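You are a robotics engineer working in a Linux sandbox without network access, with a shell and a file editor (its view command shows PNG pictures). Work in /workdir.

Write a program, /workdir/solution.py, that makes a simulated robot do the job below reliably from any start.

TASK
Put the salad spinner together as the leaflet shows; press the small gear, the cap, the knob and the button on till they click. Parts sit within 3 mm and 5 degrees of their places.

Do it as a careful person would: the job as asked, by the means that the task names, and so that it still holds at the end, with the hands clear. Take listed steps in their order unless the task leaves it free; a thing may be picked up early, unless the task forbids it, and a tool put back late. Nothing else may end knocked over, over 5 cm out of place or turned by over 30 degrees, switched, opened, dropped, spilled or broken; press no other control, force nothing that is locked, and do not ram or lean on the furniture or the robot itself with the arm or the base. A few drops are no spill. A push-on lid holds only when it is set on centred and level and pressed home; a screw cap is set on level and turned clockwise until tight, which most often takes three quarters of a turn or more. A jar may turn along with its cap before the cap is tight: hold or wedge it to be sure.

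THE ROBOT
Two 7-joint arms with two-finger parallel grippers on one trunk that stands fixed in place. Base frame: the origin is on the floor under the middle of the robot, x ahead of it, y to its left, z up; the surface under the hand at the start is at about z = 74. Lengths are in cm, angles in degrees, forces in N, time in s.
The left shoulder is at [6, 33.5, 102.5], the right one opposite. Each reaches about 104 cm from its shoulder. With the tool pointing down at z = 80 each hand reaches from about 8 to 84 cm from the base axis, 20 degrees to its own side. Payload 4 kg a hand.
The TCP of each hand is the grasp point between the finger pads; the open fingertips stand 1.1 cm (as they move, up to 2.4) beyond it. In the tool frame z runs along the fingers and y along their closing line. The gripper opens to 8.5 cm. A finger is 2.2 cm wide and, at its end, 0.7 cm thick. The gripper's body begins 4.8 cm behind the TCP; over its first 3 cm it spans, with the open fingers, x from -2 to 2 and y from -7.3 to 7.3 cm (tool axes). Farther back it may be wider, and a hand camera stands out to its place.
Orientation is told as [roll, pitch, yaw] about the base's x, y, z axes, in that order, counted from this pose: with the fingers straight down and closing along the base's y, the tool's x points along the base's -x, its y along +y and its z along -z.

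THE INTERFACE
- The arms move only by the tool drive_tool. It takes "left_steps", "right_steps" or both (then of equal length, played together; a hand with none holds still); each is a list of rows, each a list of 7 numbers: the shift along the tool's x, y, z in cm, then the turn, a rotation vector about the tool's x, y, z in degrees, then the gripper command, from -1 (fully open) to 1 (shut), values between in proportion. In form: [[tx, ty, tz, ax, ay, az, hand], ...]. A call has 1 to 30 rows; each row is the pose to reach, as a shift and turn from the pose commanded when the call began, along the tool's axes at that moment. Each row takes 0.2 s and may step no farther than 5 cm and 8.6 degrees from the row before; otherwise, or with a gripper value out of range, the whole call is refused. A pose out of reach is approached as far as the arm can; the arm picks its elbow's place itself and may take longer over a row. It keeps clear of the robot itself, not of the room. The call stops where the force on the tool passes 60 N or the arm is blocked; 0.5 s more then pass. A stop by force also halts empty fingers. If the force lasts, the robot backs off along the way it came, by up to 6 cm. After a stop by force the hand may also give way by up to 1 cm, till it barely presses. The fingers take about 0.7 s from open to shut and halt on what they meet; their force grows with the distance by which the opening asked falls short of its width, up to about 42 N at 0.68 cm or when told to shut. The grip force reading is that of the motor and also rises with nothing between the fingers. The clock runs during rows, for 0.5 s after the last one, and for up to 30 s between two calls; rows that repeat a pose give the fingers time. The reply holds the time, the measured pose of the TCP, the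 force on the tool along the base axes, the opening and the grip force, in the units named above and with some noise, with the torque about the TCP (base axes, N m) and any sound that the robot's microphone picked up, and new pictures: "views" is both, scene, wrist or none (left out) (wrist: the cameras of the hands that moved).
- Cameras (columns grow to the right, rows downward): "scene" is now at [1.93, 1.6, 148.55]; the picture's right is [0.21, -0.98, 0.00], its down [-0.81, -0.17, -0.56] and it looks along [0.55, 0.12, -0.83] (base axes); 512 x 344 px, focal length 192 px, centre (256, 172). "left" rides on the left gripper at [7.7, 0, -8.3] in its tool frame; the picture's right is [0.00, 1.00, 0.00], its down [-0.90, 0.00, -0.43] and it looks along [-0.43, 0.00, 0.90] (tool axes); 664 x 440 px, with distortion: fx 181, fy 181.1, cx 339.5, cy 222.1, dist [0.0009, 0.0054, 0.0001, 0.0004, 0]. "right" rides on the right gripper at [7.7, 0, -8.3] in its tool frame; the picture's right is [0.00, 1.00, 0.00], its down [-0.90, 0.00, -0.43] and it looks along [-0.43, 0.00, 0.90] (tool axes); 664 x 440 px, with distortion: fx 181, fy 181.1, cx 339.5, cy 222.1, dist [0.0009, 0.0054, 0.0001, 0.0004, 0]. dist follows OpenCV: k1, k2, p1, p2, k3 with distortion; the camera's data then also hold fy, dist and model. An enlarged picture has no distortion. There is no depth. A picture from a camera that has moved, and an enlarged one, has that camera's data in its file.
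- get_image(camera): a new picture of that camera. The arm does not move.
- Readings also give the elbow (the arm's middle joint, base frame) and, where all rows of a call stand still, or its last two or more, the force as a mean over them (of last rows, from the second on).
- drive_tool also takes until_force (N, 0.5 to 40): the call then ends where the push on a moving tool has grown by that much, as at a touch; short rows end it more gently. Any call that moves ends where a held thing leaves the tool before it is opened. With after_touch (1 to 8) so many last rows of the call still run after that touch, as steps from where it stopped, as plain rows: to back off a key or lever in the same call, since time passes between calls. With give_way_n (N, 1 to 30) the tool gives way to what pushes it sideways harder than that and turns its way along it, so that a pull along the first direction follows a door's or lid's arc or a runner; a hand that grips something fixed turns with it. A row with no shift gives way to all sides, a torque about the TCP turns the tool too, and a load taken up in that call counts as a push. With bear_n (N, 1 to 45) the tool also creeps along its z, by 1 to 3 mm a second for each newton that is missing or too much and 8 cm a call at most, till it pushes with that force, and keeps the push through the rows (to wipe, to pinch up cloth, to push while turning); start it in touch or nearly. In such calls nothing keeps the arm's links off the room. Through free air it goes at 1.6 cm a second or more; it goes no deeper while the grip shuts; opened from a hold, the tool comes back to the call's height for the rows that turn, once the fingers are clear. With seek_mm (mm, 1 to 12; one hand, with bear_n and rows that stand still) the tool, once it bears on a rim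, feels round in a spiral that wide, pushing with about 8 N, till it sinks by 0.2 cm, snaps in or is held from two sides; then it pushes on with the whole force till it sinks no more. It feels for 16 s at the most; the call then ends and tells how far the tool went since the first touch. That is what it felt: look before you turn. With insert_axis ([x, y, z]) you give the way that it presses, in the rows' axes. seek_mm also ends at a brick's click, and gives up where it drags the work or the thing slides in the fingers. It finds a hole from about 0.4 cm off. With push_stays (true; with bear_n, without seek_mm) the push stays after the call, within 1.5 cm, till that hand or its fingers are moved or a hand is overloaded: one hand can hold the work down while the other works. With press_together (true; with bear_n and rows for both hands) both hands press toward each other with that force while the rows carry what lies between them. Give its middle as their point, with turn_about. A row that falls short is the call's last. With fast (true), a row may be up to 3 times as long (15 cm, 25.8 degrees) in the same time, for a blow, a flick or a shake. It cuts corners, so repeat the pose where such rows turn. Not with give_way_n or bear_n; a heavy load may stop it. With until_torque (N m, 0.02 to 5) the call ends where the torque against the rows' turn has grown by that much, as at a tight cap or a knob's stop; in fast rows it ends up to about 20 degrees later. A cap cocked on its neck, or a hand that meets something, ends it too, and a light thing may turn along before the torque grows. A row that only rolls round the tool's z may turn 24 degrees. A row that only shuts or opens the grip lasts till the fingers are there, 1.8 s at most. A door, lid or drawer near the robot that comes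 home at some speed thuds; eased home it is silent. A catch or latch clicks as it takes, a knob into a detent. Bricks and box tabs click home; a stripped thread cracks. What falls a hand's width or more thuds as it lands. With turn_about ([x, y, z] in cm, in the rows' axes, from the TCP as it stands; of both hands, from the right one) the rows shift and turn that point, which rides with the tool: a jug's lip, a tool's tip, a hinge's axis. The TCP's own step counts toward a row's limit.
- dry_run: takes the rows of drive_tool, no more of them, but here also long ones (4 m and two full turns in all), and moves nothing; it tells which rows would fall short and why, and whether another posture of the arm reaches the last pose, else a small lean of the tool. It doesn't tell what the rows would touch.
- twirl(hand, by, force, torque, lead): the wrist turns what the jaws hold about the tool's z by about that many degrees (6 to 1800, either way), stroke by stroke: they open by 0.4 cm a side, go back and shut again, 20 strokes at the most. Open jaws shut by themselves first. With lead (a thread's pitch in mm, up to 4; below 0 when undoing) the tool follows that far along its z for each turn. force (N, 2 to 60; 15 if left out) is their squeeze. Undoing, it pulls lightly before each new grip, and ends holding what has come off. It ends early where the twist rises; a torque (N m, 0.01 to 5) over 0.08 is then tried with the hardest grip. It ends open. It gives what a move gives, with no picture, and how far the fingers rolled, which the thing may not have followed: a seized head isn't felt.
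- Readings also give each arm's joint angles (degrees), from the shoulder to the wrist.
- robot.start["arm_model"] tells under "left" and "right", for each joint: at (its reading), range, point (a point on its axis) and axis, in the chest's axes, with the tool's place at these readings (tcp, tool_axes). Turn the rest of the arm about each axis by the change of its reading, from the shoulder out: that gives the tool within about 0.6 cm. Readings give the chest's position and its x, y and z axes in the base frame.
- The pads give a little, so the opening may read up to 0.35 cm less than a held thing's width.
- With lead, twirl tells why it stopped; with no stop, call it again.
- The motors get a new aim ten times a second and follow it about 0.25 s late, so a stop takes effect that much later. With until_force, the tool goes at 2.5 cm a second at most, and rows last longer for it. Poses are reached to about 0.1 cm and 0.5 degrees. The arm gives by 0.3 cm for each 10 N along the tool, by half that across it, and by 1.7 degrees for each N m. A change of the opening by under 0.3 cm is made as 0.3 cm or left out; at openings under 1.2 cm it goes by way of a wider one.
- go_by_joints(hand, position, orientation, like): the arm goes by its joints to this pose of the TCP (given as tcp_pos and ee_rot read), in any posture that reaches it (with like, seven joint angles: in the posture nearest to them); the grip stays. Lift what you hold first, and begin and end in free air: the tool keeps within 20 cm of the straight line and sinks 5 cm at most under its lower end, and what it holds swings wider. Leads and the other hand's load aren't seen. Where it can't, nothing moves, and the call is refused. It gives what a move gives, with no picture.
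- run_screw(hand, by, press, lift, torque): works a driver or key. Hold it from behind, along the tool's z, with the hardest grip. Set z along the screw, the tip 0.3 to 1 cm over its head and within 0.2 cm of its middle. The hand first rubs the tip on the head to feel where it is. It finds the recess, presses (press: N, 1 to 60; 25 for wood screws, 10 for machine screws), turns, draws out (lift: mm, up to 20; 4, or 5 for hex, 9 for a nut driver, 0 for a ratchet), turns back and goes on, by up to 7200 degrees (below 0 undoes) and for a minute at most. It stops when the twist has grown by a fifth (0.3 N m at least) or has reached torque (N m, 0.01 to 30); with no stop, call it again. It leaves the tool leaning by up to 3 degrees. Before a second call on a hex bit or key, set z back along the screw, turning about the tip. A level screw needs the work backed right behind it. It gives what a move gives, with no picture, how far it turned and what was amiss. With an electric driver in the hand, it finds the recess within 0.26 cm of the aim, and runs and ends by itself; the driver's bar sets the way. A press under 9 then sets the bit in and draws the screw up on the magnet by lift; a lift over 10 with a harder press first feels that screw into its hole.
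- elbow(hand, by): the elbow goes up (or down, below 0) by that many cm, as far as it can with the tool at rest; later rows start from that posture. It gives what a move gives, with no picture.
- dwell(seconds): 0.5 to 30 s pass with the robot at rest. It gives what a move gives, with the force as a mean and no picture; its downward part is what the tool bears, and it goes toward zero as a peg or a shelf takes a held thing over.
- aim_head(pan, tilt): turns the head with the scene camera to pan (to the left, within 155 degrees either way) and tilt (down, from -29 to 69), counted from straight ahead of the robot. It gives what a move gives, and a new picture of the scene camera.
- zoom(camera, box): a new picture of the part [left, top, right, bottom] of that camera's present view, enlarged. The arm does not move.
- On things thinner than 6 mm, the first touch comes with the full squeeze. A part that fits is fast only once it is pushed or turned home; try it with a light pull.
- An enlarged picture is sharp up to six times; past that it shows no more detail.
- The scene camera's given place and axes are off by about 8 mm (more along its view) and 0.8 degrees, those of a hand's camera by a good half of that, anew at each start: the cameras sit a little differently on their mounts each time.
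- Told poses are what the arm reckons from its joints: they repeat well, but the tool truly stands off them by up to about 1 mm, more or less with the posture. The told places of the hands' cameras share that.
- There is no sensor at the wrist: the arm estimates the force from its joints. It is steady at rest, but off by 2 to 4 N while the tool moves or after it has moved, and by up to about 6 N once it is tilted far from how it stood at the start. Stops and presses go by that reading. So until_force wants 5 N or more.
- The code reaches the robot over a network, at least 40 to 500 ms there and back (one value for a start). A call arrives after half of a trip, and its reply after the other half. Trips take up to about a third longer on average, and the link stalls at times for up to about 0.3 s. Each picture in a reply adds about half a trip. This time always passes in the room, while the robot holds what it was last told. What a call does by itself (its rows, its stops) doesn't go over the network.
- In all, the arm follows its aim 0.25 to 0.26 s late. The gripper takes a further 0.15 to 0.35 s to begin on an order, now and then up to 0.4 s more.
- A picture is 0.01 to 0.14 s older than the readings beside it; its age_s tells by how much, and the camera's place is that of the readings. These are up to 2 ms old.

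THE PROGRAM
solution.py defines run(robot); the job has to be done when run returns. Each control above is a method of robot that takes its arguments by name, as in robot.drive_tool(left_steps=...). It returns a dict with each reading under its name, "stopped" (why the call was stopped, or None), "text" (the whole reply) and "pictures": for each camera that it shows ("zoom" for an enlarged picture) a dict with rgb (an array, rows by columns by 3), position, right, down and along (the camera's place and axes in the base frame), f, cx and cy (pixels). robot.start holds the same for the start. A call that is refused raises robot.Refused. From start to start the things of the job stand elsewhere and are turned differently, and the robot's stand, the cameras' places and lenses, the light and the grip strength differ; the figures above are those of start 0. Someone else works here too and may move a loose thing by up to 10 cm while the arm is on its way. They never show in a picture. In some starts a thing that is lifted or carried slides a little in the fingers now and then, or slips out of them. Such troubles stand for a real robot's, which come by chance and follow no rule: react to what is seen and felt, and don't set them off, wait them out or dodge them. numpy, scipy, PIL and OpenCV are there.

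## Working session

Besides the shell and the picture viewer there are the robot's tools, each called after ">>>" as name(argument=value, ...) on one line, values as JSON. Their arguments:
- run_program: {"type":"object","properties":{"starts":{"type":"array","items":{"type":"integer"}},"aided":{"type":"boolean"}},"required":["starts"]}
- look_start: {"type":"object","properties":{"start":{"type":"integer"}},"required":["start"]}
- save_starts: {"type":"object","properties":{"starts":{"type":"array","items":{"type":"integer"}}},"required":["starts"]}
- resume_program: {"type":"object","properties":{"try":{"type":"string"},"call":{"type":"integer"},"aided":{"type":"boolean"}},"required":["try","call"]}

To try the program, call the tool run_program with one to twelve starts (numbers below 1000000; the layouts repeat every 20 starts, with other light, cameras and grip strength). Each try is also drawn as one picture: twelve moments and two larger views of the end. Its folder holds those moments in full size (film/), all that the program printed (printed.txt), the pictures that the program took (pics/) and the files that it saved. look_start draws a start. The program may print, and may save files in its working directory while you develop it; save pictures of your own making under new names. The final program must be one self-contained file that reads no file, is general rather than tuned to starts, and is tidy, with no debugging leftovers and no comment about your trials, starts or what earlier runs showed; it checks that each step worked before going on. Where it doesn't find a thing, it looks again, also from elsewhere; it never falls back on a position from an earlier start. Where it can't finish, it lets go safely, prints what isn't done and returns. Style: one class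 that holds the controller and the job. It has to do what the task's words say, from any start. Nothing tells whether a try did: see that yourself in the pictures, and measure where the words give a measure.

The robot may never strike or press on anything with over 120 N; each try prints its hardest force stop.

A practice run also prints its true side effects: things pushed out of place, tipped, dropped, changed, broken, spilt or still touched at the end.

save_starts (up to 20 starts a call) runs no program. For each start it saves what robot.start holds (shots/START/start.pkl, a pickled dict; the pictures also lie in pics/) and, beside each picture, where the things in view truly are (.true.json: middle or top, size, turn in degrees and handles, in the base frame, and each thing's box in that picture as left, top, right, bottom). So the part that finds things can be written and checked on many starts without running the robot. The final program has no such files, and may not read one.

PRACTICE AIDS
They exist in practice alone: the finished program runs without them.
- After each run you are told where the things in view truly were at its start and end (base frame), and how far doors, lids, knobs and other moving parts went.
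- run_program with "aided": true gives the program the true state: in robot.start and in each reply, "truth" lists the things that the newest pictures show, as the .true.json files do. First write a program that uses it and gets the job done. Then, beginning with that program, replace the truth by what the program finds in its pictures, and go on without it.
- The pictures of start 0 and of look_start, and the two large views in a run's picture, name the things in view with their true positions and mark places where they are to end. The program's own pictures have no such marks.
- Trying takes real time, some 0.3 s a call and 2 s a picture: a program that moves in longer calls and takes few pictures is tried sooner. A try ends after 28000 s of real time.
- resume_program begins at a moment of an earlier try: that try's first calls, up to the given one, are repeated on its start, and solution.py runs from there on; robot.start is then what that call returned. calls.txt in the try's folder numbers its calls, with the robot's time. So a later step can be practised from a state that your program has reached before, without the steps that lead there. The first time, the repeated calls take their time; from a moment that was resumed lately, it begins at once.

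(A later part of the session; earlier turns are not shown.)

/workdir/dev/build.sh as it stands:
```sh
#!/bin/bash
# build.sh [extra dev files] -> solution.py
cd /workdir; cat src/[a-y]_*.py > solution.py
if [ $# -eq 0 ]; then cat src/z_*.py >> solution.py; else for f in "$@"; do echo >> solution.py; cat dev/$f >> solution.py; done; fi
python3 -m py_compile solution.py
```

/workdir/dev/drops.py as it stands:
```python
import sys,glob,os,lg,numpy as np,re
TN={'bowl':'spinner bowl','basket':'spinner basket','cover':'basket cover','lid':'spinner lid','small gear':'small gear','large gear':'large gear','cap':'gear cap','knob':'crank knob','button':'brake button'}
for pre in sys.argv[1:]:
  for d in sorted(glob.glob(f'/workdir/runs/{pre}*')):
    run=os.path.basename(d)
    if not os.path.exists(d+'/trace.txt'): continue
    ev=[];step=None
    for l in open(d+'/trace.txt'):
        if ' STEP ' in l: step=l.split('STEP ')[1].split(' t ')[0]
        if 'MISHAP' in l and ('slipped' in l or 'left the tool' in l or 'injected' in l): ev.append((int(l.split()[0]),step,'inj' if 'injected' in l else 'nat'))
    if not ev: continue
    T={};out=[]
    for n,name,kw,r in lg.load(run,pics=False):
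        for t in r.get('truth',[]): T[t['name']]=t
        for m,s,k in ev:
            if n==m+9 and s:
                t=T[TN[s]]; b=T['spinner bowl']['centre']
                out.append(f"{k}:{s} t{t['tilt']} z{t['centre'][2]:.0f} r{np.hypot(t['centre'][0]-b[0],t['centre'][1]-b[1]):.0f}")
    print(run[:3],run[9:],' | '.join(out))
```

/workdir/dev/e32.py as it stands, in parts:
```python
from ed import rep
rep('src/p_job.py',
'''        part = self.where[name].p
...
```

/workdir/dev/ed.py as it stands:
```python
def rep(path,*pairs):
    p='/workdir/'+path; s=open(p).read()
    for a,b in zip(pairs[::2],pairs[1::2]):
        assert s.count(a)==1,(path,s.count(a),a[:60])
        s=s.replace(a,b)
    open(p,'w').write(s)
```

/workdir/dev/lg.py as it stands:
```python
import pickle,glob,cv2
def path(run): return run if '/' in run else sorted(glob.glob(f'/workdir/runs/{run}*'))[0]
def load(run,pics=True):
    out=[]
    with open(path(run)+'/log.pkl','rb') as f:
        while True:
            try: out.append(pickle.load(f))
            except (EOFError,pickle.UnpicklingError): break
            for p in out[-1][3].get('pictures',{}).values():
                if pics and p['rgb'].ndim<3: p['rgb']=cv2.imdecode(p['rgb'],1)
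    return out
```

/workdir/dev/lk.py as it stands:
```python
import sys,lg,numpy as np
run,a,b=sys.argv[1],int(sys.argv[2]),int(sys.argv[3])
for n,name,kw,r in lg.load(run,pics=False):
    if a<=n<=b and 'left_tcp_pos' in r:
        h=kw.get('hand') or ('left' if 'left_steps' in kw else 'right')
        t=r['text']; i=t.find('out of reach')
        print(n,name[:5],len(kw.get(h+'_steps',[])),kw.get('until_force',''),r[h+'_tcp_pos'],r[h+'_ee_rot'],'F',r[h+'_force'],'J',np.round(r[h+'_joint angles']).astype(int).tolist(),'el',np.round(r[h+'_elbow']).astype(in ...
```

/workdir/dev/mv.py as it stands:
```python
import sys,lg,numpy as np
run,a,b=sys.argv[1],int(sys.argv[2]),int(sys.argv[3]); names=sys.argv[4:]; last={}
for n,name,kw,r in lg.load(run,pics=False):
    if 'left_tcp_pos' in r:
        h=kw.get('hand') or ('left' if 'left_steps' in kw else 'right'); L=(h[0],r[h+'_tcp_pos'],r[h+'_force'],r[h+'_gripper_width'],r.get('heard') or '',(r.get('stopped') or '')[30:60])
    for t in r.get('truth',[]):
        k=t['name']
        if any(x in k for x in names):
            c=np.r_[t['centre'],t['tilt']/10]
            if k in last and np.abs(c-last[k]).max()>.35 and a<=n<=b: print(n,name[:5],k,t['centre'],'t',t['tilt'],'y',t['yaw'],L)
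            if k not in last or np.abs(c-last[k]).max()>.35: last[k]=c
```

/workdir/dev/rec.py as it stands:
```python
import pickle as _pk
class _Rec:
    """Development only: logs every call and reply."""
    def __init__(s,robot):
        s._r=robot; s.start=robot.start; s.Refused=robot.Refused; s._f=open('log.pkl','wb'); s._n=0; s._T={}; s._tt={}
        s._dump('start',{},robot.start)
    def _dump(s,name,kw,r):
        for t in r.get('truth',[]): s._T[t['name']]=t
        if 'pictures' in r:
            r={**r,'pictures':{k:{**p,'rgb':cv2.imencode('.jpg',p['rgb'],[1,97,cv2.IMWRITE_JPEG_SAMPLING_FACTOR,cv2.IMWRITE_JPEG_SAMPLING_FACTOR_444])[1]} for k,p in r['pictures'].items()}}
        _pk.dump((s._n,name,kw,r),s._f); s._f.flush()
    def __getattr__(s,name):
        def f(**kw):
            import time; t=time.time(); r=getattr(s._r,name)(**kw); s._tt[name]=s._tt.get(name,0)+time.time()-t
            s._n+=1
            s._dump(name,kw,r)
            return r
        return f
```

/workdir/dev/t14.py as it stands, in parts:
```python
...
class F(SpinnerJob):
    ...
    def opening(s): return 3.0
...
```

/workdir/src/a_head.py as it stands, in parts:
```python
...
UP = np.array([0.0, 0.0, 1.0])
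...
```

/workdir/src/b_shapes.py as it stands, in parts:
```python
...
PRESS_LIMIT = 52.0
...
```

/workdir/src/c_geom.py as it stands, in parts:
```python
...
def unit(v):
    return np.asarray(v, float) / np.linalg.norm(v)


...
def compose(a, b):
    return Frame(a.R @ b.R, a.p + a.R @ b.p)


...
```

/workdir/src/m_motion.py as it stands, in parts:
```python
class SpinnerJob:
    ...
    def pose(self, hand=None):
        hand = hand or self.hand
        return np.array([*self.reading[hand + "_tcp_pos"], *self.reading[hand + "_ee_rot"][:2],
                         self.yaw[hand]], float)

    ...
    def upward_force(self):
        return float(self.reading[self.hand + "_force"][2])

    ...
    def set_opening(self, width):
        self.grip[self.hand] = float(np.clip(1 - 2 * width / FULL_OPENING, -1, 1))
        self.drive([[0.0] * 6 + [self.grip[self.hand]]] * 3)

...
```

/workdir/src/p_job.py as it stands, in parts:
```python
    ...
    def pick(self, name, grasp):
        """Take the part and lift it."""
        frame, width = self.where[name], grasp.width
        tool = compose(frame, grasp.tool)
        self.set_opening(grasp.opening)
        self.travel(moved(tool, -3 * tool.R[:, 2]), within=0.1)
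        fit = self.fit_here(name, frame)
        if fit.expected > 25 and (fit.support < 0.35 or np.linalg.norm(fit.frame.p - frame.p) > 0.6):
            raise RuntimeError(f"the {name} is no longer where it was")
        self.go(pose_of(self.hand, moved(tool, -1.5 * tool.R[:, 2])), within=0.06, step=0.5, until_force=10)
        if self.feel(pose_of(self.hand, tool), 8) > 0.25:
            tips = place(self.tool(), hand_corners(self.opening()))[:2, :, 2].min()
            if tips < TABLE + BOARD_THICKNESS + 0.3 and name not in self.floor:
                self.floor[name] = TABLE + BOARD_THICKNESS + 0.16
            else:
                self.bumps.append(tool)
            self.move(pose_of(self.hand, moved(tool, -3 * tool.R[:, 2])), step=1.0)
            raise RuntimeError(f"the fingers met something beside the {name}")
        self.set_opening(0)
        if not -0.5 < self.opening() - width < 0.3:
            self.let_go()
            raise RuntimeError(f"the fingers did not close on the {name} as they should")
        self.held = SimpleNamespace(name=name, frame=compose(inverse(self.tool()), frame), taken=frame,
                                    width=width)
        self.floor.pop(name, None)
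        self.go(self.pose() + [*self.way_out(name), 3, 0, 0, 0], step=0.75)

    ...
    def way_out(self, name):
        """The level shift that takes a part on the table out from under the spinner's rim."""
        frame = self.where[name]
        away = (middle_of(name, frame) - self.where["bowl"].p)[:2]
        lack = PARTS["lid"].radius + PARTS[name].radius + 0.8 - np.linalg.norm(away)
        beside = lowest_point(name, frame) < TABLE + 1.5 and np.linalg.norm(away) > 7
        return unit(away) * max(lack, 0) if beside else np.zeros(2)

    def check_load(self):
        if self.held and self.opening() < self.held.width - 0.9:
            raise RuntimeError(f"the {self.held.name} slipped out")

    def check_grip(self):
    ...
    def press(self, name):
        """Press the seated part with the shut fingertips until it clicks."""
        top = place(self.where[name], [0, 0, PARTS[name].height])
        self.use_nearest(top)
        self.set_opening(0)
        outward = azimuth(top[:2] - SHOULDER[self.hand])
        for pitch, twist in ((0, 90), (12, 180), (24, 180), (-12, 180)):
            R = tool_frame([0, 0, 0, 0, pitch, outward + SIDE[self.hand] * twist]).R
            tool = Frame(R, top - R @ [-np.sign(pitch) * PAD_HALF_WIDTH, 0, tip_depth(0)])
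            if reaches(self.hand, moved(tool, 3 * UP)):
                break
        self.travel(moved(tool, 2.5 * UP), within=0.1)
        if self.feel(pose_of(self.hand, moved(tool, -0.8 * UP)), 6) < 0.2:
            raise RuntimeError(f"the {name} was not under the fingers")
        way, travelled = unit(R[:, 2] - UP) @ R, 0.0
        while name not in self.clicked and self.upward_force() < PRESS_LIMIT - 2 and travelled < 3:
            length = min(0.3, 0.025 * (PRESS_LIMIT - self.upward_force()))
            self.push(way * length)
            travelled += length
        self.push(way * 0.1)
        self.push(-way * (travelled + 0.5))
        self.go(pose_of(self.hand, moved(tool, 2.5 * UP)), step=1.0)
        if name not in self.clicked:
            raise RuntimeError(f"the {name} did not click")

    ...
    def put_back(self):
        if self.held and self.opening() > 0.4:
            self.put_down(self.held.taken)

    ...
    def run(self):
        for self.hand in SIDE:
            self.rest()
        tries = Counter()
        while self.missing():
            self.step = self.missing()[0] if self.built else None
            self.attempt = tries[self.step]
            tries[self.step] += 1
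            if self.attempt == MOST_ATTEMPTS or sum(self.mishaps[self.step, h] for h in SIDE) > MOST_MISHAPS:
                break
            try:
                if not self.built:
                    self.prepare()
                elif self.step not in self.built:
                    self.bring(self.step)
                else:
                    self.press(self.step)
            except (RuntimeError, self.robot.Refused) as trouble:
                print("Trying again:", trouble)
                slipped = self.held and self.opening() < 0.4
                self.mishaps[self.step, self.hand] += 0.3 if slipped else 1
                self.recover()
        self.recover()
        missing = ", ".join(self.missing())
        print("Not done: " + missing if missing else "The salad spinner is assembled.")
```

```bash
cd /workdir/dev; cat > e33.py <<'E'
from ed import rep
rep('src/p_job.py',
'''        frame, width = self.where[name], grasp.width
        tool = compose(frame, grasp.tool)
        self.set_opening(grasp.opening)''','''        frame = self.where[name]
        tool = compose(frame, grasp.tool)
        self.set_opening(grasp.opening)''',
'''self.opening() - width < 0.3:''','''self.opening() - grasp.width < 0.3:''',
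'''                                    width=width)''','''                                    width=self.opening())''',
'''    def check_load(self):
        if self.held and self.opening() < self.held.width - 0.9:
            raise RuntimeError(f"the {self.held.name} slipped out")
''','''    def has_slipped(self):
        return bool(self.held) and self.opening() < self.held.width - 0.6

    def check_load(self):
        if self.has_slipped():
            raise RuntimeError(f"the {self.held.name} slipped out")
''',
'''        if self.held and self.opening() > 0.4:
''','''        if self.held and not self.has_slipped():
''',
'''                slipped = self.held and self.opening() < 0.4
                self.mishaps[self.step, self.hand] += 0.3 if slipped else 1
''','''                self.mishaps[self.step, self.hand] += 0.3 if self.has_slipped() else 1
''',
'''        way, travelled = unit(R[:, 2] - UP) @ R, 0.0
        while name not in self.clicked and self.upward_force() < PRESS_LIMIT - 2 and travelled < 3:
''','''        way, travelled, lowest = -UP @ R, 0.0, self.pose()[2] - 0.8
        while (name not in self.clicked and self.upward_force() < PRESS_LIMIT - 2
               and self.pose()[2] > lowest and travelled < 5.5):
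''')
E
python3 e33.py; ./build.sh rec.py dbg.py
```

```text
(no output)
```

>>> run_program(starts=[406,408,410,411,412,413,414,415,416,417,418,419], aided=true)

```text
start 406: the program ran to its end; ended at 796 s after 429 calls; force stops 0; side effects: none; picture: runs/026_start406/film.png
truly, at the start (base frame, cm): spinner bowl middle [63.6, 15.8, 79.3], turned 176.0 degrees; spinner basket middle [45.3, 37.3, 79.7], turned 9.0 degrees; basket cover middle [69.9, 43.5, 74.7], turned -87.0 degrees; spinner lid middle [64.7, -6.6, 75.9], turned -90.0 degrees; large gear middle [46.9, -17.3, 75.8], turned 142.0 degrees; small gear middle [37.2, -9.1, 75.4], turned 15.0 degrees; gear cap middle [51.5, 0.3, 75.1], turned 61.0 degrees; crank knob middle [36.7, -15.2, 75.0], turned -7.0 degrees; brake button middle [40.7, -3.2, 75.8], turned -81.0 degrees; prep board middle [44.5, -11.5, 74.3], turned -90.0 degrees
truly, at the end (base frame, cm): spinner bowl middle [63.8, 15.7, 79.3], turned 176.0 degrees; spinner basket middle [63.8, 15.7, 80.7], turned -53.0 degrees; basket cover middle [63.8, 15.6, 83.8], turned -148.0 degrees; spinner lid middle [63.8, 15.6, 85.8], turned -107.0 degrees; large gear middle [62.3, 10.8, 86.1], turned -167.0 degrees; small gear middle [63.8, 15.7, 86.0], turned 87.0 degrees; gear cap middle [62.3, 10.9, 87.6], turned 78.0 degrees; crank knob middle [59.7, 10.3, 87.5], turned 67.0 degrees; brake button middle [65.4, 20.9, 86.1], turned -93.0 degrees; checked tea towel middle [76.7, 68.5, 76.4], its own corners [[80.3, 63.5, 74.1], [64.6, 70.3, 74.1], [69.2, 61.8, 74.1], [95.3, 75.0, 74.1]], 17% lying open
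Trying again: the fingers met something beside the knob
The salad spinner is assembled.

start 408: the program ran to its end; ended at 1276 s after 633 calls; force stops 0; side effects: none; picture: runs/026_start408/film.png
truly, at the start (base frame, cm): spinner bowl middle [60.0, 1.2, 79.3], turned -102.0 degrees; spinner basket middle [36.5, 18.4, 79.7], turned 111.0 degrees; basket cover middle [56.6, 24.3, 74.7], turned -93.0 degrees; spinner lid middle [60.6, -22.9, 75.9], turned -88.0 degrees; large gear middle [42.4, -34.1, 75.8], turned 150.0 degrees; small gear middle [37.2, -11.3, 75.1], turned 136.0 degrees; gear cap middle [40.7, -18.1, 75.4], turned 29.0 degrees; crank knob middle [33.6, -15.0, 75.7], turned -21.0 degrees; brake button middle [38.4, -23.0, 75.8], turned -63.0 degrees; prep board middle [39.6, -26.5, 74.3], turned -90.0 degrees
truly, at the end (base frame, cm): spinner bowl middle [60.1, 1.3, 79.3], turned -102.0 degrees; spinner basket middle [60.2, 1.3, 80.7], turned 67.0 degrees; basket cover middle [60.2, 1.2, 83.8], turned -157.0 degrees; spinner lid middle [60.1, 1.4, 85.8], turned 92.0 degrees; large gear middle [59.9, 6.3, 86.1], turned 33.0 degrees; small gear middle [60.2, 1.3, 86.0], turned -154.0 degrees; gear cap middle [59.9, 6.4, 87.6], turned 21.0 degrees; crank knob middle [62.1, 7.8, 87.5], turned -88.0 degrees; brake button middle [60.4, -4.1, 86.1], turned -53.0 degrees; checked tea towel middle [71.7, 53.5, 76.4], its own corners [[75.3, 48.5, 74.1], [59.6, 55.3, 74.1], [64.2, 46.8, 74.1], [90.3, 60.0, 74.1]], 17% lying open; prep board middle [39.6, -26.4, 74.3], turned -90.0 degrees
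Trying again: a move was stopped: stopped in row 5 (left hand): the held thing left the tool; the commanded pose is now the measured one
Trying again: a move was stopped: stopped in row 8 (left hand): the held thing left the tool; the commanded pose is now the measured one
Trying again: a move was stopped: stopped in row 23 (left hand): the held thing left the tool; the commanded pose is now the measured one
Trying again: the small gear is no longer where it was
Trying again: a move was stopped: stopped in row 17 (left hand): the held thing left the tool; the commanded pose is now the measured one
Trying again: the fingers met something beside the button
The salad spinner is assembled.

start 410: the program ran to its end; ended at 1420 s after 676 calls; force stops 0; side effects: none; picture: runs/026_start410/film.png
truly, at the start (base frame, cm): spinner bowl middle [58.7, 12.2, 79.3], turned -93.0 degrees; spinner basket middle [48.3, 34.6, 79.7], turned 84.0 degrees; basket cover middle [67.3, 36.6, 74.7], turned -84.0 degrees; spinner lid middle [64.5, -10.8, 75.9], turned -84.0 degrees; large gear middle [47.0, -27.4, 75.8], turned -64.0 degrees; small gear middle [36.0, -20.6, 75.1], turned 53.0 degrees; gear cap middle [40.8, -4.8, 75.4], turned 116.0 degrees; crank knob middle [38.0, -15.4, 75.5], turned 172.0 degrees; brake button middle [46.3, -2.4, 75.0], turned -8.0 degrees; prep board middle [44.9, -17.0, 74.3], turned -97.0 degrees
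truly, at the end (base frame, cm): spinner bowl middle [58.8, 12.2, 79.3], turned -93.0 degrees; spinner basket middle [58.8, 12.1, 80.7], turned 14.0 degrees; basket cover middle [58.8, 12.1, 83.8], turned -148.0 degrees; spinner lid middle [58.9, 12.1, 85.8], turned -74.0 degrees; large gear middle [60.2, 7.3, 86.1], turned -137.0 degrees; small gear middle [58.8, 12.1, 86.0], turned -78.0 degrees; gear cap middle [60.3, 7.3, 87.6], turned -105.0 degrees; crank knob middle [58.3, 5.5, 87.5], turned 97.0 degrees; brake button middle [57.4, 17.4, 86.1], turned -139.0 degrees; checked tea towel middle [76.7, 63.5, 76.4], its own corners [[80.4, 58.4, 74.1], [64.6, 65.2, 74.1], [69.3, 56.8, 74.1], [95.3, 69.9, 74.1]], 17% lying open
Trying again: a move was stopped: stopped in row 5 (left hand): the held thing left the tool; the commanded pose is now the measured one
Trying again: a move was stopped: stopped in row 1 (left hand): the held thing left the tool; the commanded pose is now the measured one
Trying again: there is no way to take the cap
The salad spinner is assembled.

start 411: the program ran to its end; ended at 1000 s after 478 calls; force stops 0; side effects: none; picture: runs/026_start411/film.png
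truly, at the start (base frame, cm): spinner bowl middle [53.6, -1.5, 79.3], turned -175.0 degrees; spinner basket middle [33.2, 8.7, 79.7], turned -170.0 degrees; basket cover middle [55.0, 20.1, 74.7], turned -93.0 degrees; spinner lid middle [56.8, -37.7, 75.9], turned -179.0 degrees; large gear middle [40.1, -42.0, 75.8], turned 67.0 degrees; small gear middle [40.8, -20.3, 75.7], turned 36.0 degrees; gear cap middle [29.7, -25.0, 75.4], turned -120.0 degrees; crank knob middle [27.9, -34.1, 75.4], turned 133.0 degrees; brake button middle [26.8, -30.6, 75.0], turned -87.0 degrees; prep board middle [35.5, -31.2, 74.3], turned -88.0 degrees; spinner leaflet middle [76.9, 2.6, 87.3], turned -91.0 degrees
truly, at the end (base frame, cm): spinner bowl middle [53.7, -1.4, 79.3], turned -175.0 degrees; spinner basket middle [53.7, -1.4, 80.7], turned 153.0 degrees; basket cover middle [53.7, -1.4, 83.8], turned -160.0 degrees; spinner lid middle [53.8, -1.3, 85.8], turned 169.0 degrees; large gear middle [48.9, -0.3, 86.1], turned 109.0 degrees; small gear middle [53.7, -1.4, 86.0], turned 85.0 degrees; gear cap middle [48.9, -0.3, 87.6], turned -68.0 degrees; crank knob middle [48.0, 2.2, 87.5], turned -17.0 degrees; brake button middle [59.2, -2.4, 86.1], turned -180.0 degrees; checked tea towel middle [66.7, 48.5, 76.4], its own corners [[70.4, 43.5, 74.1], [54.6, 50.3, 74.1], [59.2, 41.8, 74.1], [85.3, 55.0, 74.1]], 17% lying open; prep board middle [35.5, -31.2, 74.3], turned -88.0 degrees
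Trying again: the lid is no longer where it was
The salad spinner is assembled.

start 412: the program ran to its end; ended at 888 s after 442 calls; force stops 0; side effects: none; picture: runs/026_start412/film.png
truly, at the start (base frame, cm): spinner bowl middle [46.9, 12.3, 79.3], turned -75.0 degrees; spinner basket middle [35.5, 36.3, 79.7], turned 103.0 degrees; basket cover middle [57.0, 36.6, 74.7], turned -84.0 degrees; spinner lid middle [54.8, -24.2, 75.9], turned -97.0 degrees; large gear middle [37.4, -27.5, 75.8], turned 3.0 degrees; small gear middle [28.4, -7.8, 75.4], turned 19.0 degrees; gear cap middle [29.1, -11.8, 75.4], turned -55.0 degrees; crank knob middle [44.9, -20.5, 75.0], turned 166.0 degrees; brake button middle [36.6, -15.9, 75.8], turned -179.0 degrees; prep board middle [34.4, -21.0, 74.3], turned -90.0 degrees; spinner leaflet middle [77.5, 5.0, 87.3], turned -90.0 degrees
truly, at the end (base frame, cm): spinner bowl middle [47.0, 12.3, 79.3], turned -75.0 degrees; spinner basket middle [47.0, 12.3, 80.7], turned 31.0 degrees; basket cover middle [47.0, 12.3, 83.8], turned -156.0 degrees; spinner lid middle [47.0, 12.3, 85.8], turned 78.0 degrees; large gear middle [48.1, 17.2, 86.1], turned 19.0 degrees; small gear middle [47.0, 12.3, 86.0], turned 34.0 degrees; gear cap middle [48.0, 17.2, 87.6], turned 24.0 degrees; crank knob middle [50.6, 18.1, 87.5], turned 96.0 degrees; brake button middle [45.9, 6.9, 86.1], turned -167.0 degrees; checked tea towel middle [66.7, 58.5, 76.4], its own corners [[70.4, 53.4, 74.1], [54.6, 60.2, 74.1], [59.3, 51.8, 74.1], [85.3, 64.9, 74.1]], 17% lying open
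The salad spinner is assembled.

start 413: the program ran to its end; ended at 990 s after 509 calls; force stops 0; side effects: none; picture: runs/026_start413/film.png
truly, at the start (base frame, cm): spinner bowl middle [51.6, 22.4, 79.3], turned 3.0 degrees; spinner basket middle [32.6, 46.1, 79.7], turned 52.0 degrees; basket cover middle [53.7, 45.8, 74.7], turned -176.0 degrees; spinner lid middle [59.9, -17.9, 75.9], turned -64.0 degrees; large gear middle [35.7, -24.5, 75.8], turned -111.0 degrees; small gear middle [37.5, -2.8, 75.7], turned -94.0 degrees; gear cap middle [28.6, -2.6, 75.4], turned 46.0 degrees; crank knob middle [37.0, -9.3, 76.4], turned -94.0 degrees; brake button middle [28.8, -6.7, 75.8], turned -76.0 degrees; prep board middle [33.9, -11.6, 74.3], turned -94.0 degrees; spinner leaflet middle [75.5, 20.0, 87.3], turned -88.0 degrees
truly, at the end (base frame, cm): spinner bowl middle [51.8, 22.4, 79.3], turned 3.0 degrees; spinner basket middle [51.8, 22.4, 80.7], turned -24.0 degrees; basket cover middle [51.8, 22.4, 83.8], turned 111.0 degrees; spinner lid middle [51.8, 22.4, 85.8], turned -154.0 degrees; large gear middle [47.3, 20.2, 86.1], turned 146.0 degrees; small gear middle [51.8, 22.4, 86.0], turned -96.0 degrees; gear cap middle [47.3, 20.3, 87.6], turned 72.0 degrees; crank knob middle [45.1, 21.7, 87.5], turned -51.0 degrees; brake button middle [56.8, 24.8, 86.1], turned -41.0 degrees; checked tea towel middle [66.7, 68.5, 76.4], its own corners [[70.4, 63.4, 74.1], [54.6, 70.2, 74.1], [59.3, 61.8, 74.1], [85.3, 74.9, 74.1]], 17% lying open
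Trying again: a move was stopped: stopped in row 5 (right hand): the held thing left the tool; the commanded pose is now the measured one
The salad spinner is assembled.

start 414: the program ran to its end; ended at 910 s after 429 calls; force stops 0; side effects: none; picture: runs/026_start414/film.png
truly, at the start (base frame, cm): spinner bowl middle [48.1, 5.6, 79.3], turned -105.0 degrees; spinner basket middle [37.3, 33.8, 79.7], turned 122.0 degrees; basket cover middle [62.0, 35.0, 74.7], turned 110.0 degrees; spinner lid middle [55.1, -19.0, 75.9], turned -92.0 degrees; large gear middle [33.1, -29.6, 75.8], turned -46.0 degrees; small gear middle [40.7, -15.1, 75.7], turned 146.0 degrees; gear cap middle [31.1, -7.9, 75.1], turned -1.0 degrees; crank knob middle [37.5, -9.9, 75.7], turned -167.0 degrees; brake button middle [26.0, -15.0, 75.0], turned 82.0 degrees; prep board middle [34.5, -21.5, 74.3], turned -90.0 degrees
truly, at the end (base frame, cm): spinner bowl middle [48.2, 5.6, 79.3], turned -105.0 degrees; spinner basket middle [48.2, 5.5, 80.7], turned 44.0 degrees; basket cover middle [48.2, 5.5, 83.8], turned 31.0 degrees; spinner lid middle [48.2, 5.5, 85.8], turned 72.0 degrees; large gear middle [49.7, 10.3, 86.1], turned 15.0 degrees; small gear middle [48.2, 5.5, 86.0], turned -156.0 degrees; gear cap middle [49.7, 10.3, 87.6], turned 73.0 degrees; crank knob middle [52.3, 10.9, 87.5], turned 45.0 degrees; brake button middle [46.5, 0.3, 86.1], turned 165.0 degrees; checked tea towel middle [66.7, 58.5, 76.4], its own corners [[70.4, 53.4, 74.1], [54.6, 60.2, 74.1], [59.3, 51.8, 74.1], [85.3, 64.9, 74.1]], 17% lying open
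Trying again: the hand could not be drawn back
While freeing the hand: the hand could not be drawn back
The salad spinner is assembled.

start 415: the program ran to its end; ended at 949 s after 481 calls; force stops 0; side effects: none; picture: runs/026_start415/film.png
truly, at the start (base frame, cm): spinner bowl middle [55.9, 7.5, 79.3], turned 16.0 degrees; spinner basket middle [46.4, 30.4, 79.7], turned 91.0 degrees; basket cover middle [65.6, 35.8, 74.7], turned -174.0 degrees; spinner lid middle [64.2, -20.2, 75.9], turned -90.0 degrees; large gear middle [48.1, -26.7, 75.8], turned -62.0 degrees; small gear middle [49.0, -11.8, 75.7], turned 156.0 degrees; gear cap middle [38.6, -24.5, 75.4], turned 159.0 degrees; crank knob middle [48.7, -17.7, 75.7], turned 30.0 degrees; brake button middle [43.0, -17.8, 75.8], turned 50.0 degrees; prep board middle [44.5, -21.5, 74.3], turned -90.0 degrees
truly, at the end (base frame, cm): spinner bowl middle [56.1, 7.5, 79.3], turned 16.0 degrees; spinner basket middle [56.1, 7.4, 80.7], turned 34.0 degrees; basket cover middle [56.1, 7.4, 83.8], turned 113.0 degrees; spinner lid middle [56.1, 7.4, 85.8], turned 101.0 degrees; large gear middle [55.1, 12.4, 86.1], turned 44.0 degrees; small gear middle [56.1, 7.4, 86.0], turned -157.0 degrees; gear cap middle [55.1, 12.3, 87.6], turned 173.0 degrees; crank knob middle [57.0, 14.2, 87.5], turned 159.0 degrees; brake button middle [57.1, 2.0, 86.1], turned 34.0 degrees; checked tea towel middle [76.7, 58.5, 76.4], its own corners [[80.3, 53.5, 74.1], [64.6, 60.3, 74.1], [69.2, 51.8, 74.1], [95.3, 65.0, 74.1]], 17% lying open
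Trying again: a move was stopped: stopped in row 11 (left hand): the held thing left the tool; the commanded pose is now the measured one
Trying again: the cover is no longer where it was
The salad spinner is assembled.

start 416: the program ran to its end; ended at 848 s after 432 calls; force stops 0; side effects: none; picture: runs/026_start416/film.png
truly, at the start (base frame, cm): spinner bowl middle [46.4, 15.7, 79.3], turned -61.0 degrees; spinner basket middle [28.8, 44.8, 79.7], turned 136.0 degrees; basket cover middle [50.6, 38.8, 74.7], turned -84.0 degrees; spinner lid middle [49.3, -10.2, 75.9], turned -93.0 degrees; large gear middle [32.9, -23.3, 75.8], turned -72.0 degrees; small gear middle [34.8, -3.3, 75.7], turned 100.0 degrees; gear cap middle [27.2, 1.9, 75.1], turned -177.0 degrees; crank knob middle [38.1, -7.0, 75.0], turned 23.0 degrees; brake button middle [20.9, -6.5, 75.0], turned -92.0 degrees; spinner leaflet middle [72.5, 15.0, 87.3], turned -90.0 degrees; prep board middle [29.5, -11.5, 74.3], turned -90.0 degrees
truly, at the end (base frame, cm): spinner bowl middle [46.4, 15.6, 79.3], turned -60.0 degrees; spinner basket middle [46.5, 15.7, 80.7], turned 52.0 degrees; basket cover middle [46.4, 15.7, 83.8], turned -150.0 degrees; spinner lid middle [46.5, 15.6, 85.8], turned -114.0 degrees; large gear middle [44.5, 11.0, 86.1], turned -174.0 degrees; small gear middle [46.5, 15.7, 86.0], turned 76.0 degrees; gear cap middle [44.4, 11.0, 87.6], turned 122.0 degrees; crank knob middle [41.8, 10.8, 87.5], turned -75.0 degrees; brake button middle [48.7, 20.6, 86.1], turned 43.0 degrees; checked tea towel middle [61.7, 68.5, 76.4], its own corners [[65.3, 63.5, 74.1], [49.6, 70.3, 74.1], [54.2, 61.8, 74.1], [80.3, 75.0, 74.1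]], 17% lying open
The salad spinner is assembled.

start 417: the program ran to its end; ended at 904 s after 467 calls; force stops 0; side effects: none; picture: runs/026_start417/film.png
truly, at the start (base frame, cm): spinner bowl middle [59.8, 15.3, 79.3], turned -95.0 degrees; spinner basket middle [44.5, 45.0, 79.7], turned -45.0 degrees; basket cover middle [71.7, 46.7, 74.7], turned -91.0 degrees; spinner lid middle [65.7, -7.7, 75.9], turned -93.0 degrees; large gear middle [47.6, -19.6, 75.8], turned 75.0 degrees; small gear middle [49.2, -5.9, 75.7], turned 147.0 degrees; gear cap middle [39.3, -0.9, 75.1], turned 72.0 degrees; crank knob middle [44.9, -7.0, 75.7], turned -169.0 degrees; brake button middle [50.5, 1.4, 75.1], turned 110.0 degrees; prep board middle [44.3, -14.2, 74.3], turned -91.0 degrees
truly, at the end (base frame, cm): spinner bowl middle [60.0, 15.2, 79.3], turned -95.0 degrees; spinner basket middle [60.0, 15.2, 80.7], turned -152.0 degrees; basket cover middle [60.1, 15.2, 83.8], turned -156.0 degrees; spinner lid middle [60.0, 15.1, 85.8], turned -123.0 degrees; large gear middle [57.3, 10.9, 86.1], turned 176.0 degrees; small gear middle [60.0, 15.2, 86.0], turned 174.0 degrees; gear cap middle [57.3, 10.9, 87.6], turned 18.0 degrees; crank knob middle [54.7, 11.1, 87.5], turned -80.0 degrees; brake button middle [63.0, 19.7, 86.1], turned 97.0 degrees; checked tea towel middle [76.7, 68.5, 76.4], its own corners [[80.4, 63.4, 74.1], [64.6, 70.2, 74.1], [69.3, 61.8, 74.1], [95.3, 74.9, 74.1]], 17% lying open
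Trying again: a move was stopped: stopped in row 21 (left hand): the held thing left the tool; the commanded pose is now the measured one
Trying again: a move was stopped: stopped in row 8 (left hand): the held thing left the tool; the commanded pose is now the measured one
The salad spinner is assembled.

start 418: the program ran to its end; ended at 861 s after 441 calls; force stops 0; side effects: none; picture: runs/026_start418/film.png
truly, at the start (base frame, cm): spinner bowl middle [53.9, 13.8, 79.3], turned -2.0 degrees; spinner basket middle [37.1, 39.8, 79.7], turned 151.0 degrees; basket cover middle [61.5, 35.6, 74.7], turned -18.0 degrees; spinner lid middle [60.7, -11.7, 75.9], turned -87.0 degrees; large gear middle [40.1, -23.9, 75.8], turned -88.0 degrees; small gear middle [37.5, -15.3, 75.7], turned -88.0 degrees; gear cap middle [32.9, -13.4, 75.2], turned -178.0 degrees; crank knob middle [41.4, -32.2, 75.0], turned -99.0 degrees; brake button middle [37.0, -7.4, 75.8], turned 31.0 degrees; prep board middle [39.9, -16.9, 74.3], turned -88.0 degrees; spinner leaflet middle [82.5, 10.0, 87.3], turned -90.0 degrees
truly, at the end (base frame, cm): spinner bowl middle [54.0, 13.8, 79.3], turned -2.0 degrees; spinner basket middle [54.0, 13.8, 80.7], turned 83.0 degrees; basket cover middle [54.0, 13.8, 83.8], turned -85.0 degrees; spinner lid middle [54.0, 13.8, 85.8], turned -46.0 degrees; large gear middle [57.5, 10.3, 86.1], turned -105.0 degrees; small gear middle [54.0, 13.8, 86.0], turned -95.0 degrees; gear cap middle [57.5, 10.3, 87.6], turned -115.0 degrees; crank knob middle [56.8, 7.7, 87.5], turned 52.0 degrees; brake button middle [50.2, 17.8, 86.1], turned 58.0 degrees; checked tea towel middle [71.7, 63.5, 76.4], its own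 corners [[75.3, 58.5, 74.1], [59.6, 65.3, 74.1], [64.2, 56.8, 74.1], [90.3, 70.0, 74.1]], 17% lying open
The salad spinner is assembled.

start 419: the program ran to its end; ended at 1004 s after 448 calls; force stops 0; side effects: none; picture: runs/026_start419/film.png
truly, at the start (base frame, cm): spinner bowl middle [43.2, 4.7, 79.3], turned 12.0 degrees; spinner basket middle [30.8, 34.3, 79.7], turned 18.0 degrees; basket cover middle [50.4, 29.9, 74.7], turned -90.0 degrees; spinner lid middle [58.6, -28.8, 75.9], turned -66.0 degrees; large gear middle [31.1, -27.7, 75.8], turned 90.0 degrees; small gear middle [22.4, -28.1, 75.4], turned 61.0 degrees; gear cap middle [33.6, -12.6, 75.4], turned -27.0 degrees; crank knob middle [31.1, -17.5, 75.7], turned -62.0 degrees; brake button middle [36.1, -16.8, 75.8], turned -20.0 degrees; spinner leaflet middle [72.5, 7.1, 87.3], turned -86.0 degrees; prep board middle [29.7, -22.9, 74.3], turned -91.0 degrees
truly, at the end (base frame, cm): spinner bowl middle [43.3, 4.8, 79.3], turned 12.0 degrees; spinner basket middle [43.3, 4.8, 80.7], turned -64.0 degrees; basket cover middle [43.4, 4.7, 83.8], turned -158.0 degrees; spinner lid middle [43.3, 4.8, 85.8], turned 76.0 degrees; large gear middle [44.5, 9.6, 86.1], turned 15.0 degrees; small gear middle [43.3, 4.8, 86.0], turned -160.0 degrees; gear cap middle [44.5, 9.6, 87.6], turned 52.0 degrees; crank knob middle [47.1, 10.3, 87.5], turned 34.0 degrees; brake button middle [42.0, -0.6, 86.1], turned 37.0 degrees; checked tea towel middle [61.7, 58.5, 76.4], its own corners [[65.4, 53.4, 74.1], [49.6, 60.2, 74.1], [54.3, 51.8, 74.1], [80.3, 64.9, 74.1]], 17% lying open
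Trying again: there is no way to take the small gear
The salad spinner is assembled.
```

```bash
cd /workdir; grep -B5 -A5 "drawn back" runs/026_start414/trace.txt | grep -v ends | cut -c1-200; n=$(grep "drawn back" runs/026_start414/trace.txt | head -1 | cut -d' ' -f1); cd dev; python3 lk.py 026_start414 $((n-6)) $((n+9)) | cut -c1-240; cd ..; grep -B4 -A5 "no way" runs/026_start419/trace.txt runs/026_start410/trace.txt -h | grep -v ends | cut -c1-180
```

```text
288 r plan knob stage t20 pick [ 37. -10.  78.   0.  -5. -76.] put [ 55. -18.  76.   0.  65. -70.] tips [-0.2   0.67  1.25] p85 h1.50 o1.2 6.2s 3 dry
292 r here knob [ 37.67 -11.65  75.81] t89.9 y14 sup 0.90 114/127 st0.00 err [-0.03 -0.1   0.11] T90 d [ 0.   -0.02  0.01] w 3.28
294 r feel left 0.04 F [-0.5, 0.9, 3.3] 
299 r held knob [ 54.08 -16.64  77.38] t20.1 y4 sup 0.83 82/99 st0.00 err [-0.   -0.09  0.08] T20 d [ 0.08 -0.11 -0.06] w 2.07
301 r feel left 0.93 F [1.6, -0.4, 1.8] 
307 r MISHAP RuntimeError: the hand could not be drawn back @ ['bring', 'bring', 'rest'] [-175.1, -71.8, -136.0, 67.0, -78.1, 117.9, 153.5]
310 r STEP knob t 644.5
316 r either_end knob [ 54.17 -16.47  74.4 ] t18.3 y5 sup 0.09 21/177 st0.02 err [-1.01  1.13  0.32] T0 
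316 r search_pose knob [ 54.99 -17.21  74.08] t0.1 y-0 sup 0.85 154/176 st0.01 err [-0.01 -0.11  0.08] T0 
301 drive 14 6 [54.73, -17.57, 76.26] [0.4, 65.2, -69.4] F [1.6, -0.4, 1.8] J [-176, -79, -143, 68, -77, 110, 159] el [47, -28, 110] stopped in row 13 (right hand): the force on the t 
302 drive 1  [54.71, -17.57, 76.36] [0.3, 65.2, -69.5] F [2.2, -0.4, 0.9] J [-176, -79, -143, 68, -77, 110, 159] el [47, -28, 110]  
303 drive 3  [54.72, -17.56, 76.37] [0.4, 65.3, -69.4] F [2.2, -0.5, 1.0] J [-176, -79, -143, 68, -77, 110, 159] el [47, -28, 110]  
304 drive 4  [55.61, -20.15, 77.64] [0.4, 65.2, -69.4] F [0.9, -2.3, 0.1] J [-175, -81, -134, 65, -82, 117, 159] el [47, -28, 109]  
305 drive 18  [55.59, -19.94, 83.6] [0.0, 64.9, -70.0] F [1.5, -1.4, -1.2] J [-175, -74, -136, 68, -78, 118, 156] el [46, -28, 114]  w 3 (row 3: joint 1, 6 at its end (1 is at the shoulder); short by 3.0 cm and 0.
306 drive 20  [55.89, -19.8, 84.57] [0.5, 64.3, -69.6] F [1.2, -3.1, 0.4] J [-175, -72, -136, 68, -78, 118, 155] el [46, -28, 115]  w 1 (row 1: joint 1, 6 at its end (1 is at the shoulder); short by 2.2 cm and 0.
307 drive 22  [56.47, -19.67, 85.41] [0.5, 64.3, -70.0] F [1.5, -2.8, -1.8] J [-175, -72, -136, 67, -78, 118, 154] el [46, -28, 115]  w 1 (row 1: joint 1, 6 at its end (1 is at the shoulder); short by 2.2 cm and 0.
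308 drive 19  [56.39, -19.48, 88.43] [1.2, 63.7, -69.4] F [1.5, -2.6, 0.9] J [-175, -68, -137, 68, -76, 118, 152] el [45, -28, 118]  w 2 (row 2: joint 1, 6 at its end (1 is at the shoulder); short by 3.0 cm and 0.
309 drive 20  [56.69, -19.38, 89.29] [1.1, 63.7, -69.5] F [-0.1, -2.7, 0.2] J [-175, -67, -137, 67, -76, 118, 150] el [45, -28, 118]  w 1 (row 1: joint 1, 6 at its end (1 is at the shoulder); short by 2.2 cm and 0.
310 drive 23  [57.25, -19.15, 90.04] [0.7, 63.2, -70.3] F [-0.2, -4.1, 0.0] J [-175, -67, -137, 66, -76, 118, 149] el [44, -28, 119]  w 1 (row 1: joint 1, 6 at its end (1 is at the shoulder); short by 2.1 cm and 0.
311 drive 16  [60.35, -23.44, 90.06] [0.1, -0.1, -104.8] F [-0.5, 0.6, 1.4] J [-139, -60, -103, 75, -57, 87, 105] el [33, -8, 123]  
312 drive 7 14 [60.4, -23.52, 83.96] [0.2, 0.2, -104.9] F [0.8, -0.1, 1.7] J [-139, -64, -106, 79, -61, 81, 108] el [34, -7, 120]  
314 drive 7  [46.26, -13.34, 84.05] [0.0, -0.2, -105.1] F [0.5, -0.7, 0.7] J [-114, -59, -101, 101, -60, 75, 103] el [20, 1, 124]  
315 drive 3 14 [46.26, -13.27, 81.72] [-0.3, 0.3, -105.1] F [1.0, -1.2, 3.2] J [-115, -60, -103, 103, -63, 73, 105] el [20, 1, 123]  
161 l search_pose small gear [ 22.8  -28.16  74.41] t23.2 y-5 sup 0.84 95/113 st0.01 err [-0.02 -0.05 -0.03] T23 
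165 l fit_large large gear [ 31.17 -27.67  74.63] t0.3 y90 sup 0.75 158/198 st0.00 err [ 0.06  0.03 -0.02] T0 
167 l plan small gear NONE
167 l MISHAP RuntimeError: there is no way to take the small gear @ ['bring', 'bring', 'free'] [37.0, 49.9, -58.4, 69.6, 41.5, 81.3, 70.4]
169 l STEP small gear t 387.6
174 r either_end small gear [ 22.72 -28.09  74.49] t22.7 y-5 sup 0.82 102/122 st0.02 err [-0.08  0.02  0.06] T23 
177 r plan small gear stage t0 pick [  22.  -28.   78.    0.  -22. -182.] put [  52.  -21.   77.    0.  -45. -106.] tips [-0.7  -0.03  1.73] p-45 h0.85 o1.2 3.5s 3 dry
181 r here small gear [ 22.72 -28.1   74.47] t21.6 y-5 sup 0.80 80/100 st0.00 err [-0.07  0.02  0.04] T23 d [0.01 0.   0.03] w 3.07
--
361 l either_end cap [43.7   6.74 75.07] t86.8 y33 sup 0.22 53/234 st0.01 err [-0.42 -0.41  0.02] T90 
361 l search_pose cap [44.23  7.17 75.04] t90.1 y25 sup 0.89 205/230 st0.01 err [ 0.05 -0.01 -0.07] T90 
363 l plan cap NONE
363 l MISHAP RuntimeError: there is no way to take the cap @ ['bring', 'bring', 'free'] [-24.2, 22.8, -52.6, 108.1, 21.1, 58.8, 80.3]
365 l STEP cap t 774.0
371 r either_end cap [44.12  7.24 75.04] t90.2 y25 sup 0.37 192/280 st0.05 err [-0.07  0.06 -0.06] T90 
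371 r search_pose cap [44.09  7.32 75.1 ] t89.7 y25 sup 0.76 240/283 st0.01 err [-0.09  0.14  0.01] T90 
```

```bash
cd /workdir/dev; python3 lk.py 026_start414 279 301 | cut -c1-150; cat > odd.py <<'E'
import lg,glob,sys,os,numpy as np
for pre in sys.argv[1:]:
  for d in sorted(glob.glob(f'/workdir/runs/{pre}*')):
    lo=[];
    for n,name,kw,r in lg.load(d,pics=False):
        if 'left_tcp_pos' in r:
            for h in ('left','right'): lo.append((r[h+'_joint angles'][1],r[h+'_elbow'][2],abs(r[h+'_joint angles'][0])))
    lo=np.array(lo); print(os.path.basename(d)[9:],f"j2 {lo[:,0].min():.0f} el {lo[:,1].min():.0f} j1 {lo[:,2].max():.0f}",end=' | ')
E
python3 odd.py 025 026
```

```text
279 drive 3  [49.61, 10.2, 93.54] [-0.1, -0.2, -44.9] F [-0.1, -1.8, 0.3] J [-122, -51, -140, 55, -30, 83, 109] el [22, -4, 129]  
280 drive 9  [49.16, -12.07, 93.51] [0.1, 0.1, -53.2] F [0.2, -0.9, 3.6] J [-129, -35, -134, 88, -27, 68, 127] el [20, -13, 137]  
281 drive 10 14 [49.27, -12.07, 83.7] [-0.1, -0.1, -53.2] F [0.4, -0.2, 3.5] J [-132, -43, -139, 96, -33, 55, 132] el [24, -10, 133]  
283 drive 8  [30.44, -16.04, 83.75] [0.2, -0.1, -53.2] F [1.8, -0.1, 0.7] J [-114, -26, -134, 130, -32, 36, 131] el [12, -15, 140]  
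284 drive 3 14 [30.41, -16.18, 81.34] [-0.6, 0.2, -53.3] F [0.8, 0.3, 1.6] J [-118, -29, -138, 131, -37, 33, 136] el [14, -14, 139]  
286 drive 10  [43.97, -20.57, 94.77] [0.3, 0.2, -59.9] F [-0.2, -1.2, 1.3] J [-126, -27, -124, 103, -25, 64, 130] el [16, -16, 140]  
289 drive 3  [43.97, -20.56, 94.75] [0.4, 0.2, -60.4] F [-0.5, -0.9, 0.8] J [-126, -27, -124, 103, -25, 64, 130] el [16, -17, 140]  
290 drive 6  [37.24, -10.09, 94.76] [-0.2, -5.0, -75.8] F [0.9, -1.7, 1.8] J [-101, -29, -118, 102, -23, 65, 94] el [8, -12, 139]  
291 drive 15 14 [37.35, -10.05, 80.54] [0.2, -5.2, -76.3] F [-0.2, -0.7, 3.2] J [-110, -42, -130, 113, -38, 45, 104] el [14, -6, 133]  
293 drive 3 10 [37.34, -10.09, 79.09] [0.0, -4.9, -75.8] F [-0.9, -0.5, 3.3] J [-112, -43, -132, 114, -40, 43, 107] el [15, -5, 133]  
294 drive 7 8 [37.33, -10.24, 77.54] [-0.1, -4.9, -76.4] F [-0.5, 0.9, 3.3] J [-113, -45, -134, 114, -42, 41, 108] el [16, -5, 132]  
295 drive 3  [37.33, -10.24, 77.57] [-0.1, -4.8, -76.4] F [-0.6, 0.9, 3.3] J [-113, -45, -134, 114, -42, 41, 108] el [16, -5, 132]  
296 drive 5  [37.29, -10.21, 80.62] [0.0, -4.8, -76.4] F [1.2, -0.8, -0.8] J [-110, -42, -130, 113, -38, 45, 105] el [14, -6, 133]  
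297 drive 15  [54.54, -17.53, 80.58] [-0.6, 65.0, -70.3] F [1.5, -3.2, 0.9] J [-175, -74, -143, 71, -75, 111, 157] el [46, -28, 114]  
298 drive 2 14 [54.56, -17.67, 79.26] [-0.9, 65.1, -71.0] F [1.5, -2.1, 1.8] J [-176, -75, -143, 70, -75, 110, 158] el [46, -28, 113]  
300 drive 2 10 [54.66, -17.6, 78.73] [0.7, 65.4, -69.0] F [-0.1, -1.9, 2.0] J [-176, -76, -144, 70, -75, 110, 158] el [47, -28, 112]  
301 drive 14 6 [54.73, -17.57, 76.26] [0.4, 65.2, -69.4] F [1.6, -0.4, 1.8] J [-176, -79, -143, 68, -77, 110, 159] el [47, -28, 110] stopped in row 13
400 j2 4 el 101 j1 94 | 401 j2 3 el 114 j1 82 | 402 j2 2 el 115 j1 61 | 403 j2 -38 el 95 j1 119 | 404 j2 -39 el 100 j1 119 | 405 j2 -0 el 109 j1 80 | 406 j2 3 el 115 j1 64 | 407 j2 6 el 114 j1 100 | 408 j2 -2 el 123 j1 61 | 409 j2 -3 el 95 j1 64 | 406 j2 3 el 115 j1 64 | 408 j2 -2 el 98 j1 61 | 410 j2 3 el 97 j1 61 | 411 j2 7 el 92 j1 78 | 412 j2 -0 el 98 j1 61 | 413 j2 8 el 118 j1 131 | 414 j2 -81 el 101 j1 176 | 415 j2 9 el 110 j1 93 | 416 j2 -4 el 117 j1 74 | 417 j2 0 el 114 j1 62 | 418 j2 2 el 95 j1 61 | 419 j2 -79 el 110 j1 176 | 
```

```bash
cd /workdir/dev; python3 - <<'E'
import lg,numpy as np
for run in ('025_start403','025_start404','026_start414','026_start419'):
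    prev={}; print(run)
    for n,name,kw,r in lg.load(run,pics=False):
        if 'left_tcp_pos' in r:
            for h in ('left','right'):
                j=r[h+'_joint angles']; cur=(n,name[:5],np.round(r[h+'_tcp_pos']).astype(int).tolist(),np.round(r[h+'_ee_rot']).astype(int).tolist(),np.round(j).astype(int).tolist())
                if h in prev and (prev[h][4][1]>=-5)!=(j[1]>=-5.5): print('  ',h,prev[h],'->',cur)
                prev[h]=cur
E
```

```text
025_start403
   right (3, 'drive', [44, -35, 108], [0, 0, 0], [119, -38, 81, 91, 38, 95, 143]) -> (4, 'go_by', [43, -59, 104], [0, 0, -125], [-60, 24, -37, 82, 15, 78, 77])
025_start404
   right (3, 'drive', [44, -35, 108], [0, 0, 0], [119, -39, 80, 91, 39, 96, 142]) -> (4, 'go_by', [43, -59, 104], [0, 0, -125], [-60, 25, -39, 82, 16, 79, 76])
026_start414
   right (204, 'drive', [29, -41, 87], [0, 0, -84], [-69, 19, -59, 136, 27, 38, 85]) -> (207, 'drive', [43, -19, 105], [0, 0, -33], [-115, -25, -111, 90, -23, 82, 153])
   right (348, 'drive', [38, -13, 108], [0, 0, -81], [-96, -23, -101, 89, -23, 87, 94]) -> (349, 'go_by', [43, -59, 104], [0, 0, -125], [-61, 25, -40, 82, 16, 79, 76])
026_start419
   right (169, 'go_by', [43, -59, 104], [0, 0, -125], [-61, 25, -39, 82, 16, 79, 76]) -> (170, 'drive', [30, -41, 104], [0, 0, -107], [-69, -8, -43, 113, -5, 73, 101])
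   right (170, 'drive', [30, -41, 104], [0, 0, -107], [-69, -8, -43, 113, -5, 73, 101]) -> (171, 'drive', [30, -41, 81], [0, 0, -107], [-43, 25, -30, 139, 35, 23, 55])
   right (246, 'drive', [30, -40, 87], [0, 0, -77], [-60, 17, -54, 134, 23, 39, 92]) -> (249, 'drive', [36, -10, 98], [0, 0, 166], [-91, -46, -82, 103, -45, 86, 2])
   right (353, 'drive', [42, -22, 108], [0, 0, -69], [-111, -27, -94, 88, -27, 90, 127]) -> (354, 'go_by', [43, -59, 104], [0, 0, -125], [-61, 25, -39, 82, 16, 79, 76])
```

```bash
cd /workdir/dev; python3 mv.py 016_start103 0 900 'gear cap' | cut -c1-200 | head -12; grep -h "plan cap" ../runs/016_start103/trace.txt | cut -c1-200; timeout 500 python3 drops.py 025 026
```

```text
296 drive gear cap [37.0, -40.8, 78.1] t 26 y -139.0 ('r', [36.6, -41.11, 80.28], [0.4, -0.4, -0.2], 2.16, '', '')
297 drive gear cap [20.3, 3.7, 9.1] t 123 y -135.0 ('r', [40.99, -33.27, 93.27], [1.5, 0.7, 0.7], 0.0, 'thud', ': the held thing left the tool')
298 drive gear cap [22.5, 6.3, 5.3] t 0 y 168.0 ('r', [40.99, -33.3, 93.27], [1.0, 0.2, 0.6], 1.4, 'thud, thud', '')
281 r plan cap seat pick [  37.  -41.   77.  -12.   10. -203.] put [ 60.  -0.  90.  -0. -12. -59.] tips [0.   0.   0.48] p-12 h0.85 o1.2 0.4s 1 dry
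817 l plan cap stage t90 pick [58. -6. 88.  0. -6. 95.] put [46. 13. 77.  0.  0. 64.] tips [ 0.   -0.1   1.55] p90 h0.85 o0.7 8.1s 3 dry
025 403 nat:basket t0 z80 r24 | nat:cap t90 z76 r24
025 407 nat:large gear t6 z76 r27 | nat:large gear t0 z75 r25
025 408 nat:cover t82 z82 r9
025 409 nat:lid t0 z76 r29
026 408 nat:basket t0 z80 r29 | nat:basket t0 z80 r23 | nat:basket t0 z81 r0 | nat:button t90 z75 r20
026 410 nat:cover t0 z75 r26 | nat:cap t180 z75 r25
026 413 nat:lid t0 z76 r42
026 415 nat:cover t0 z75 r24
026 417 nat:basket t0 z80 r18 | nat:cover t0 z75 r30
```

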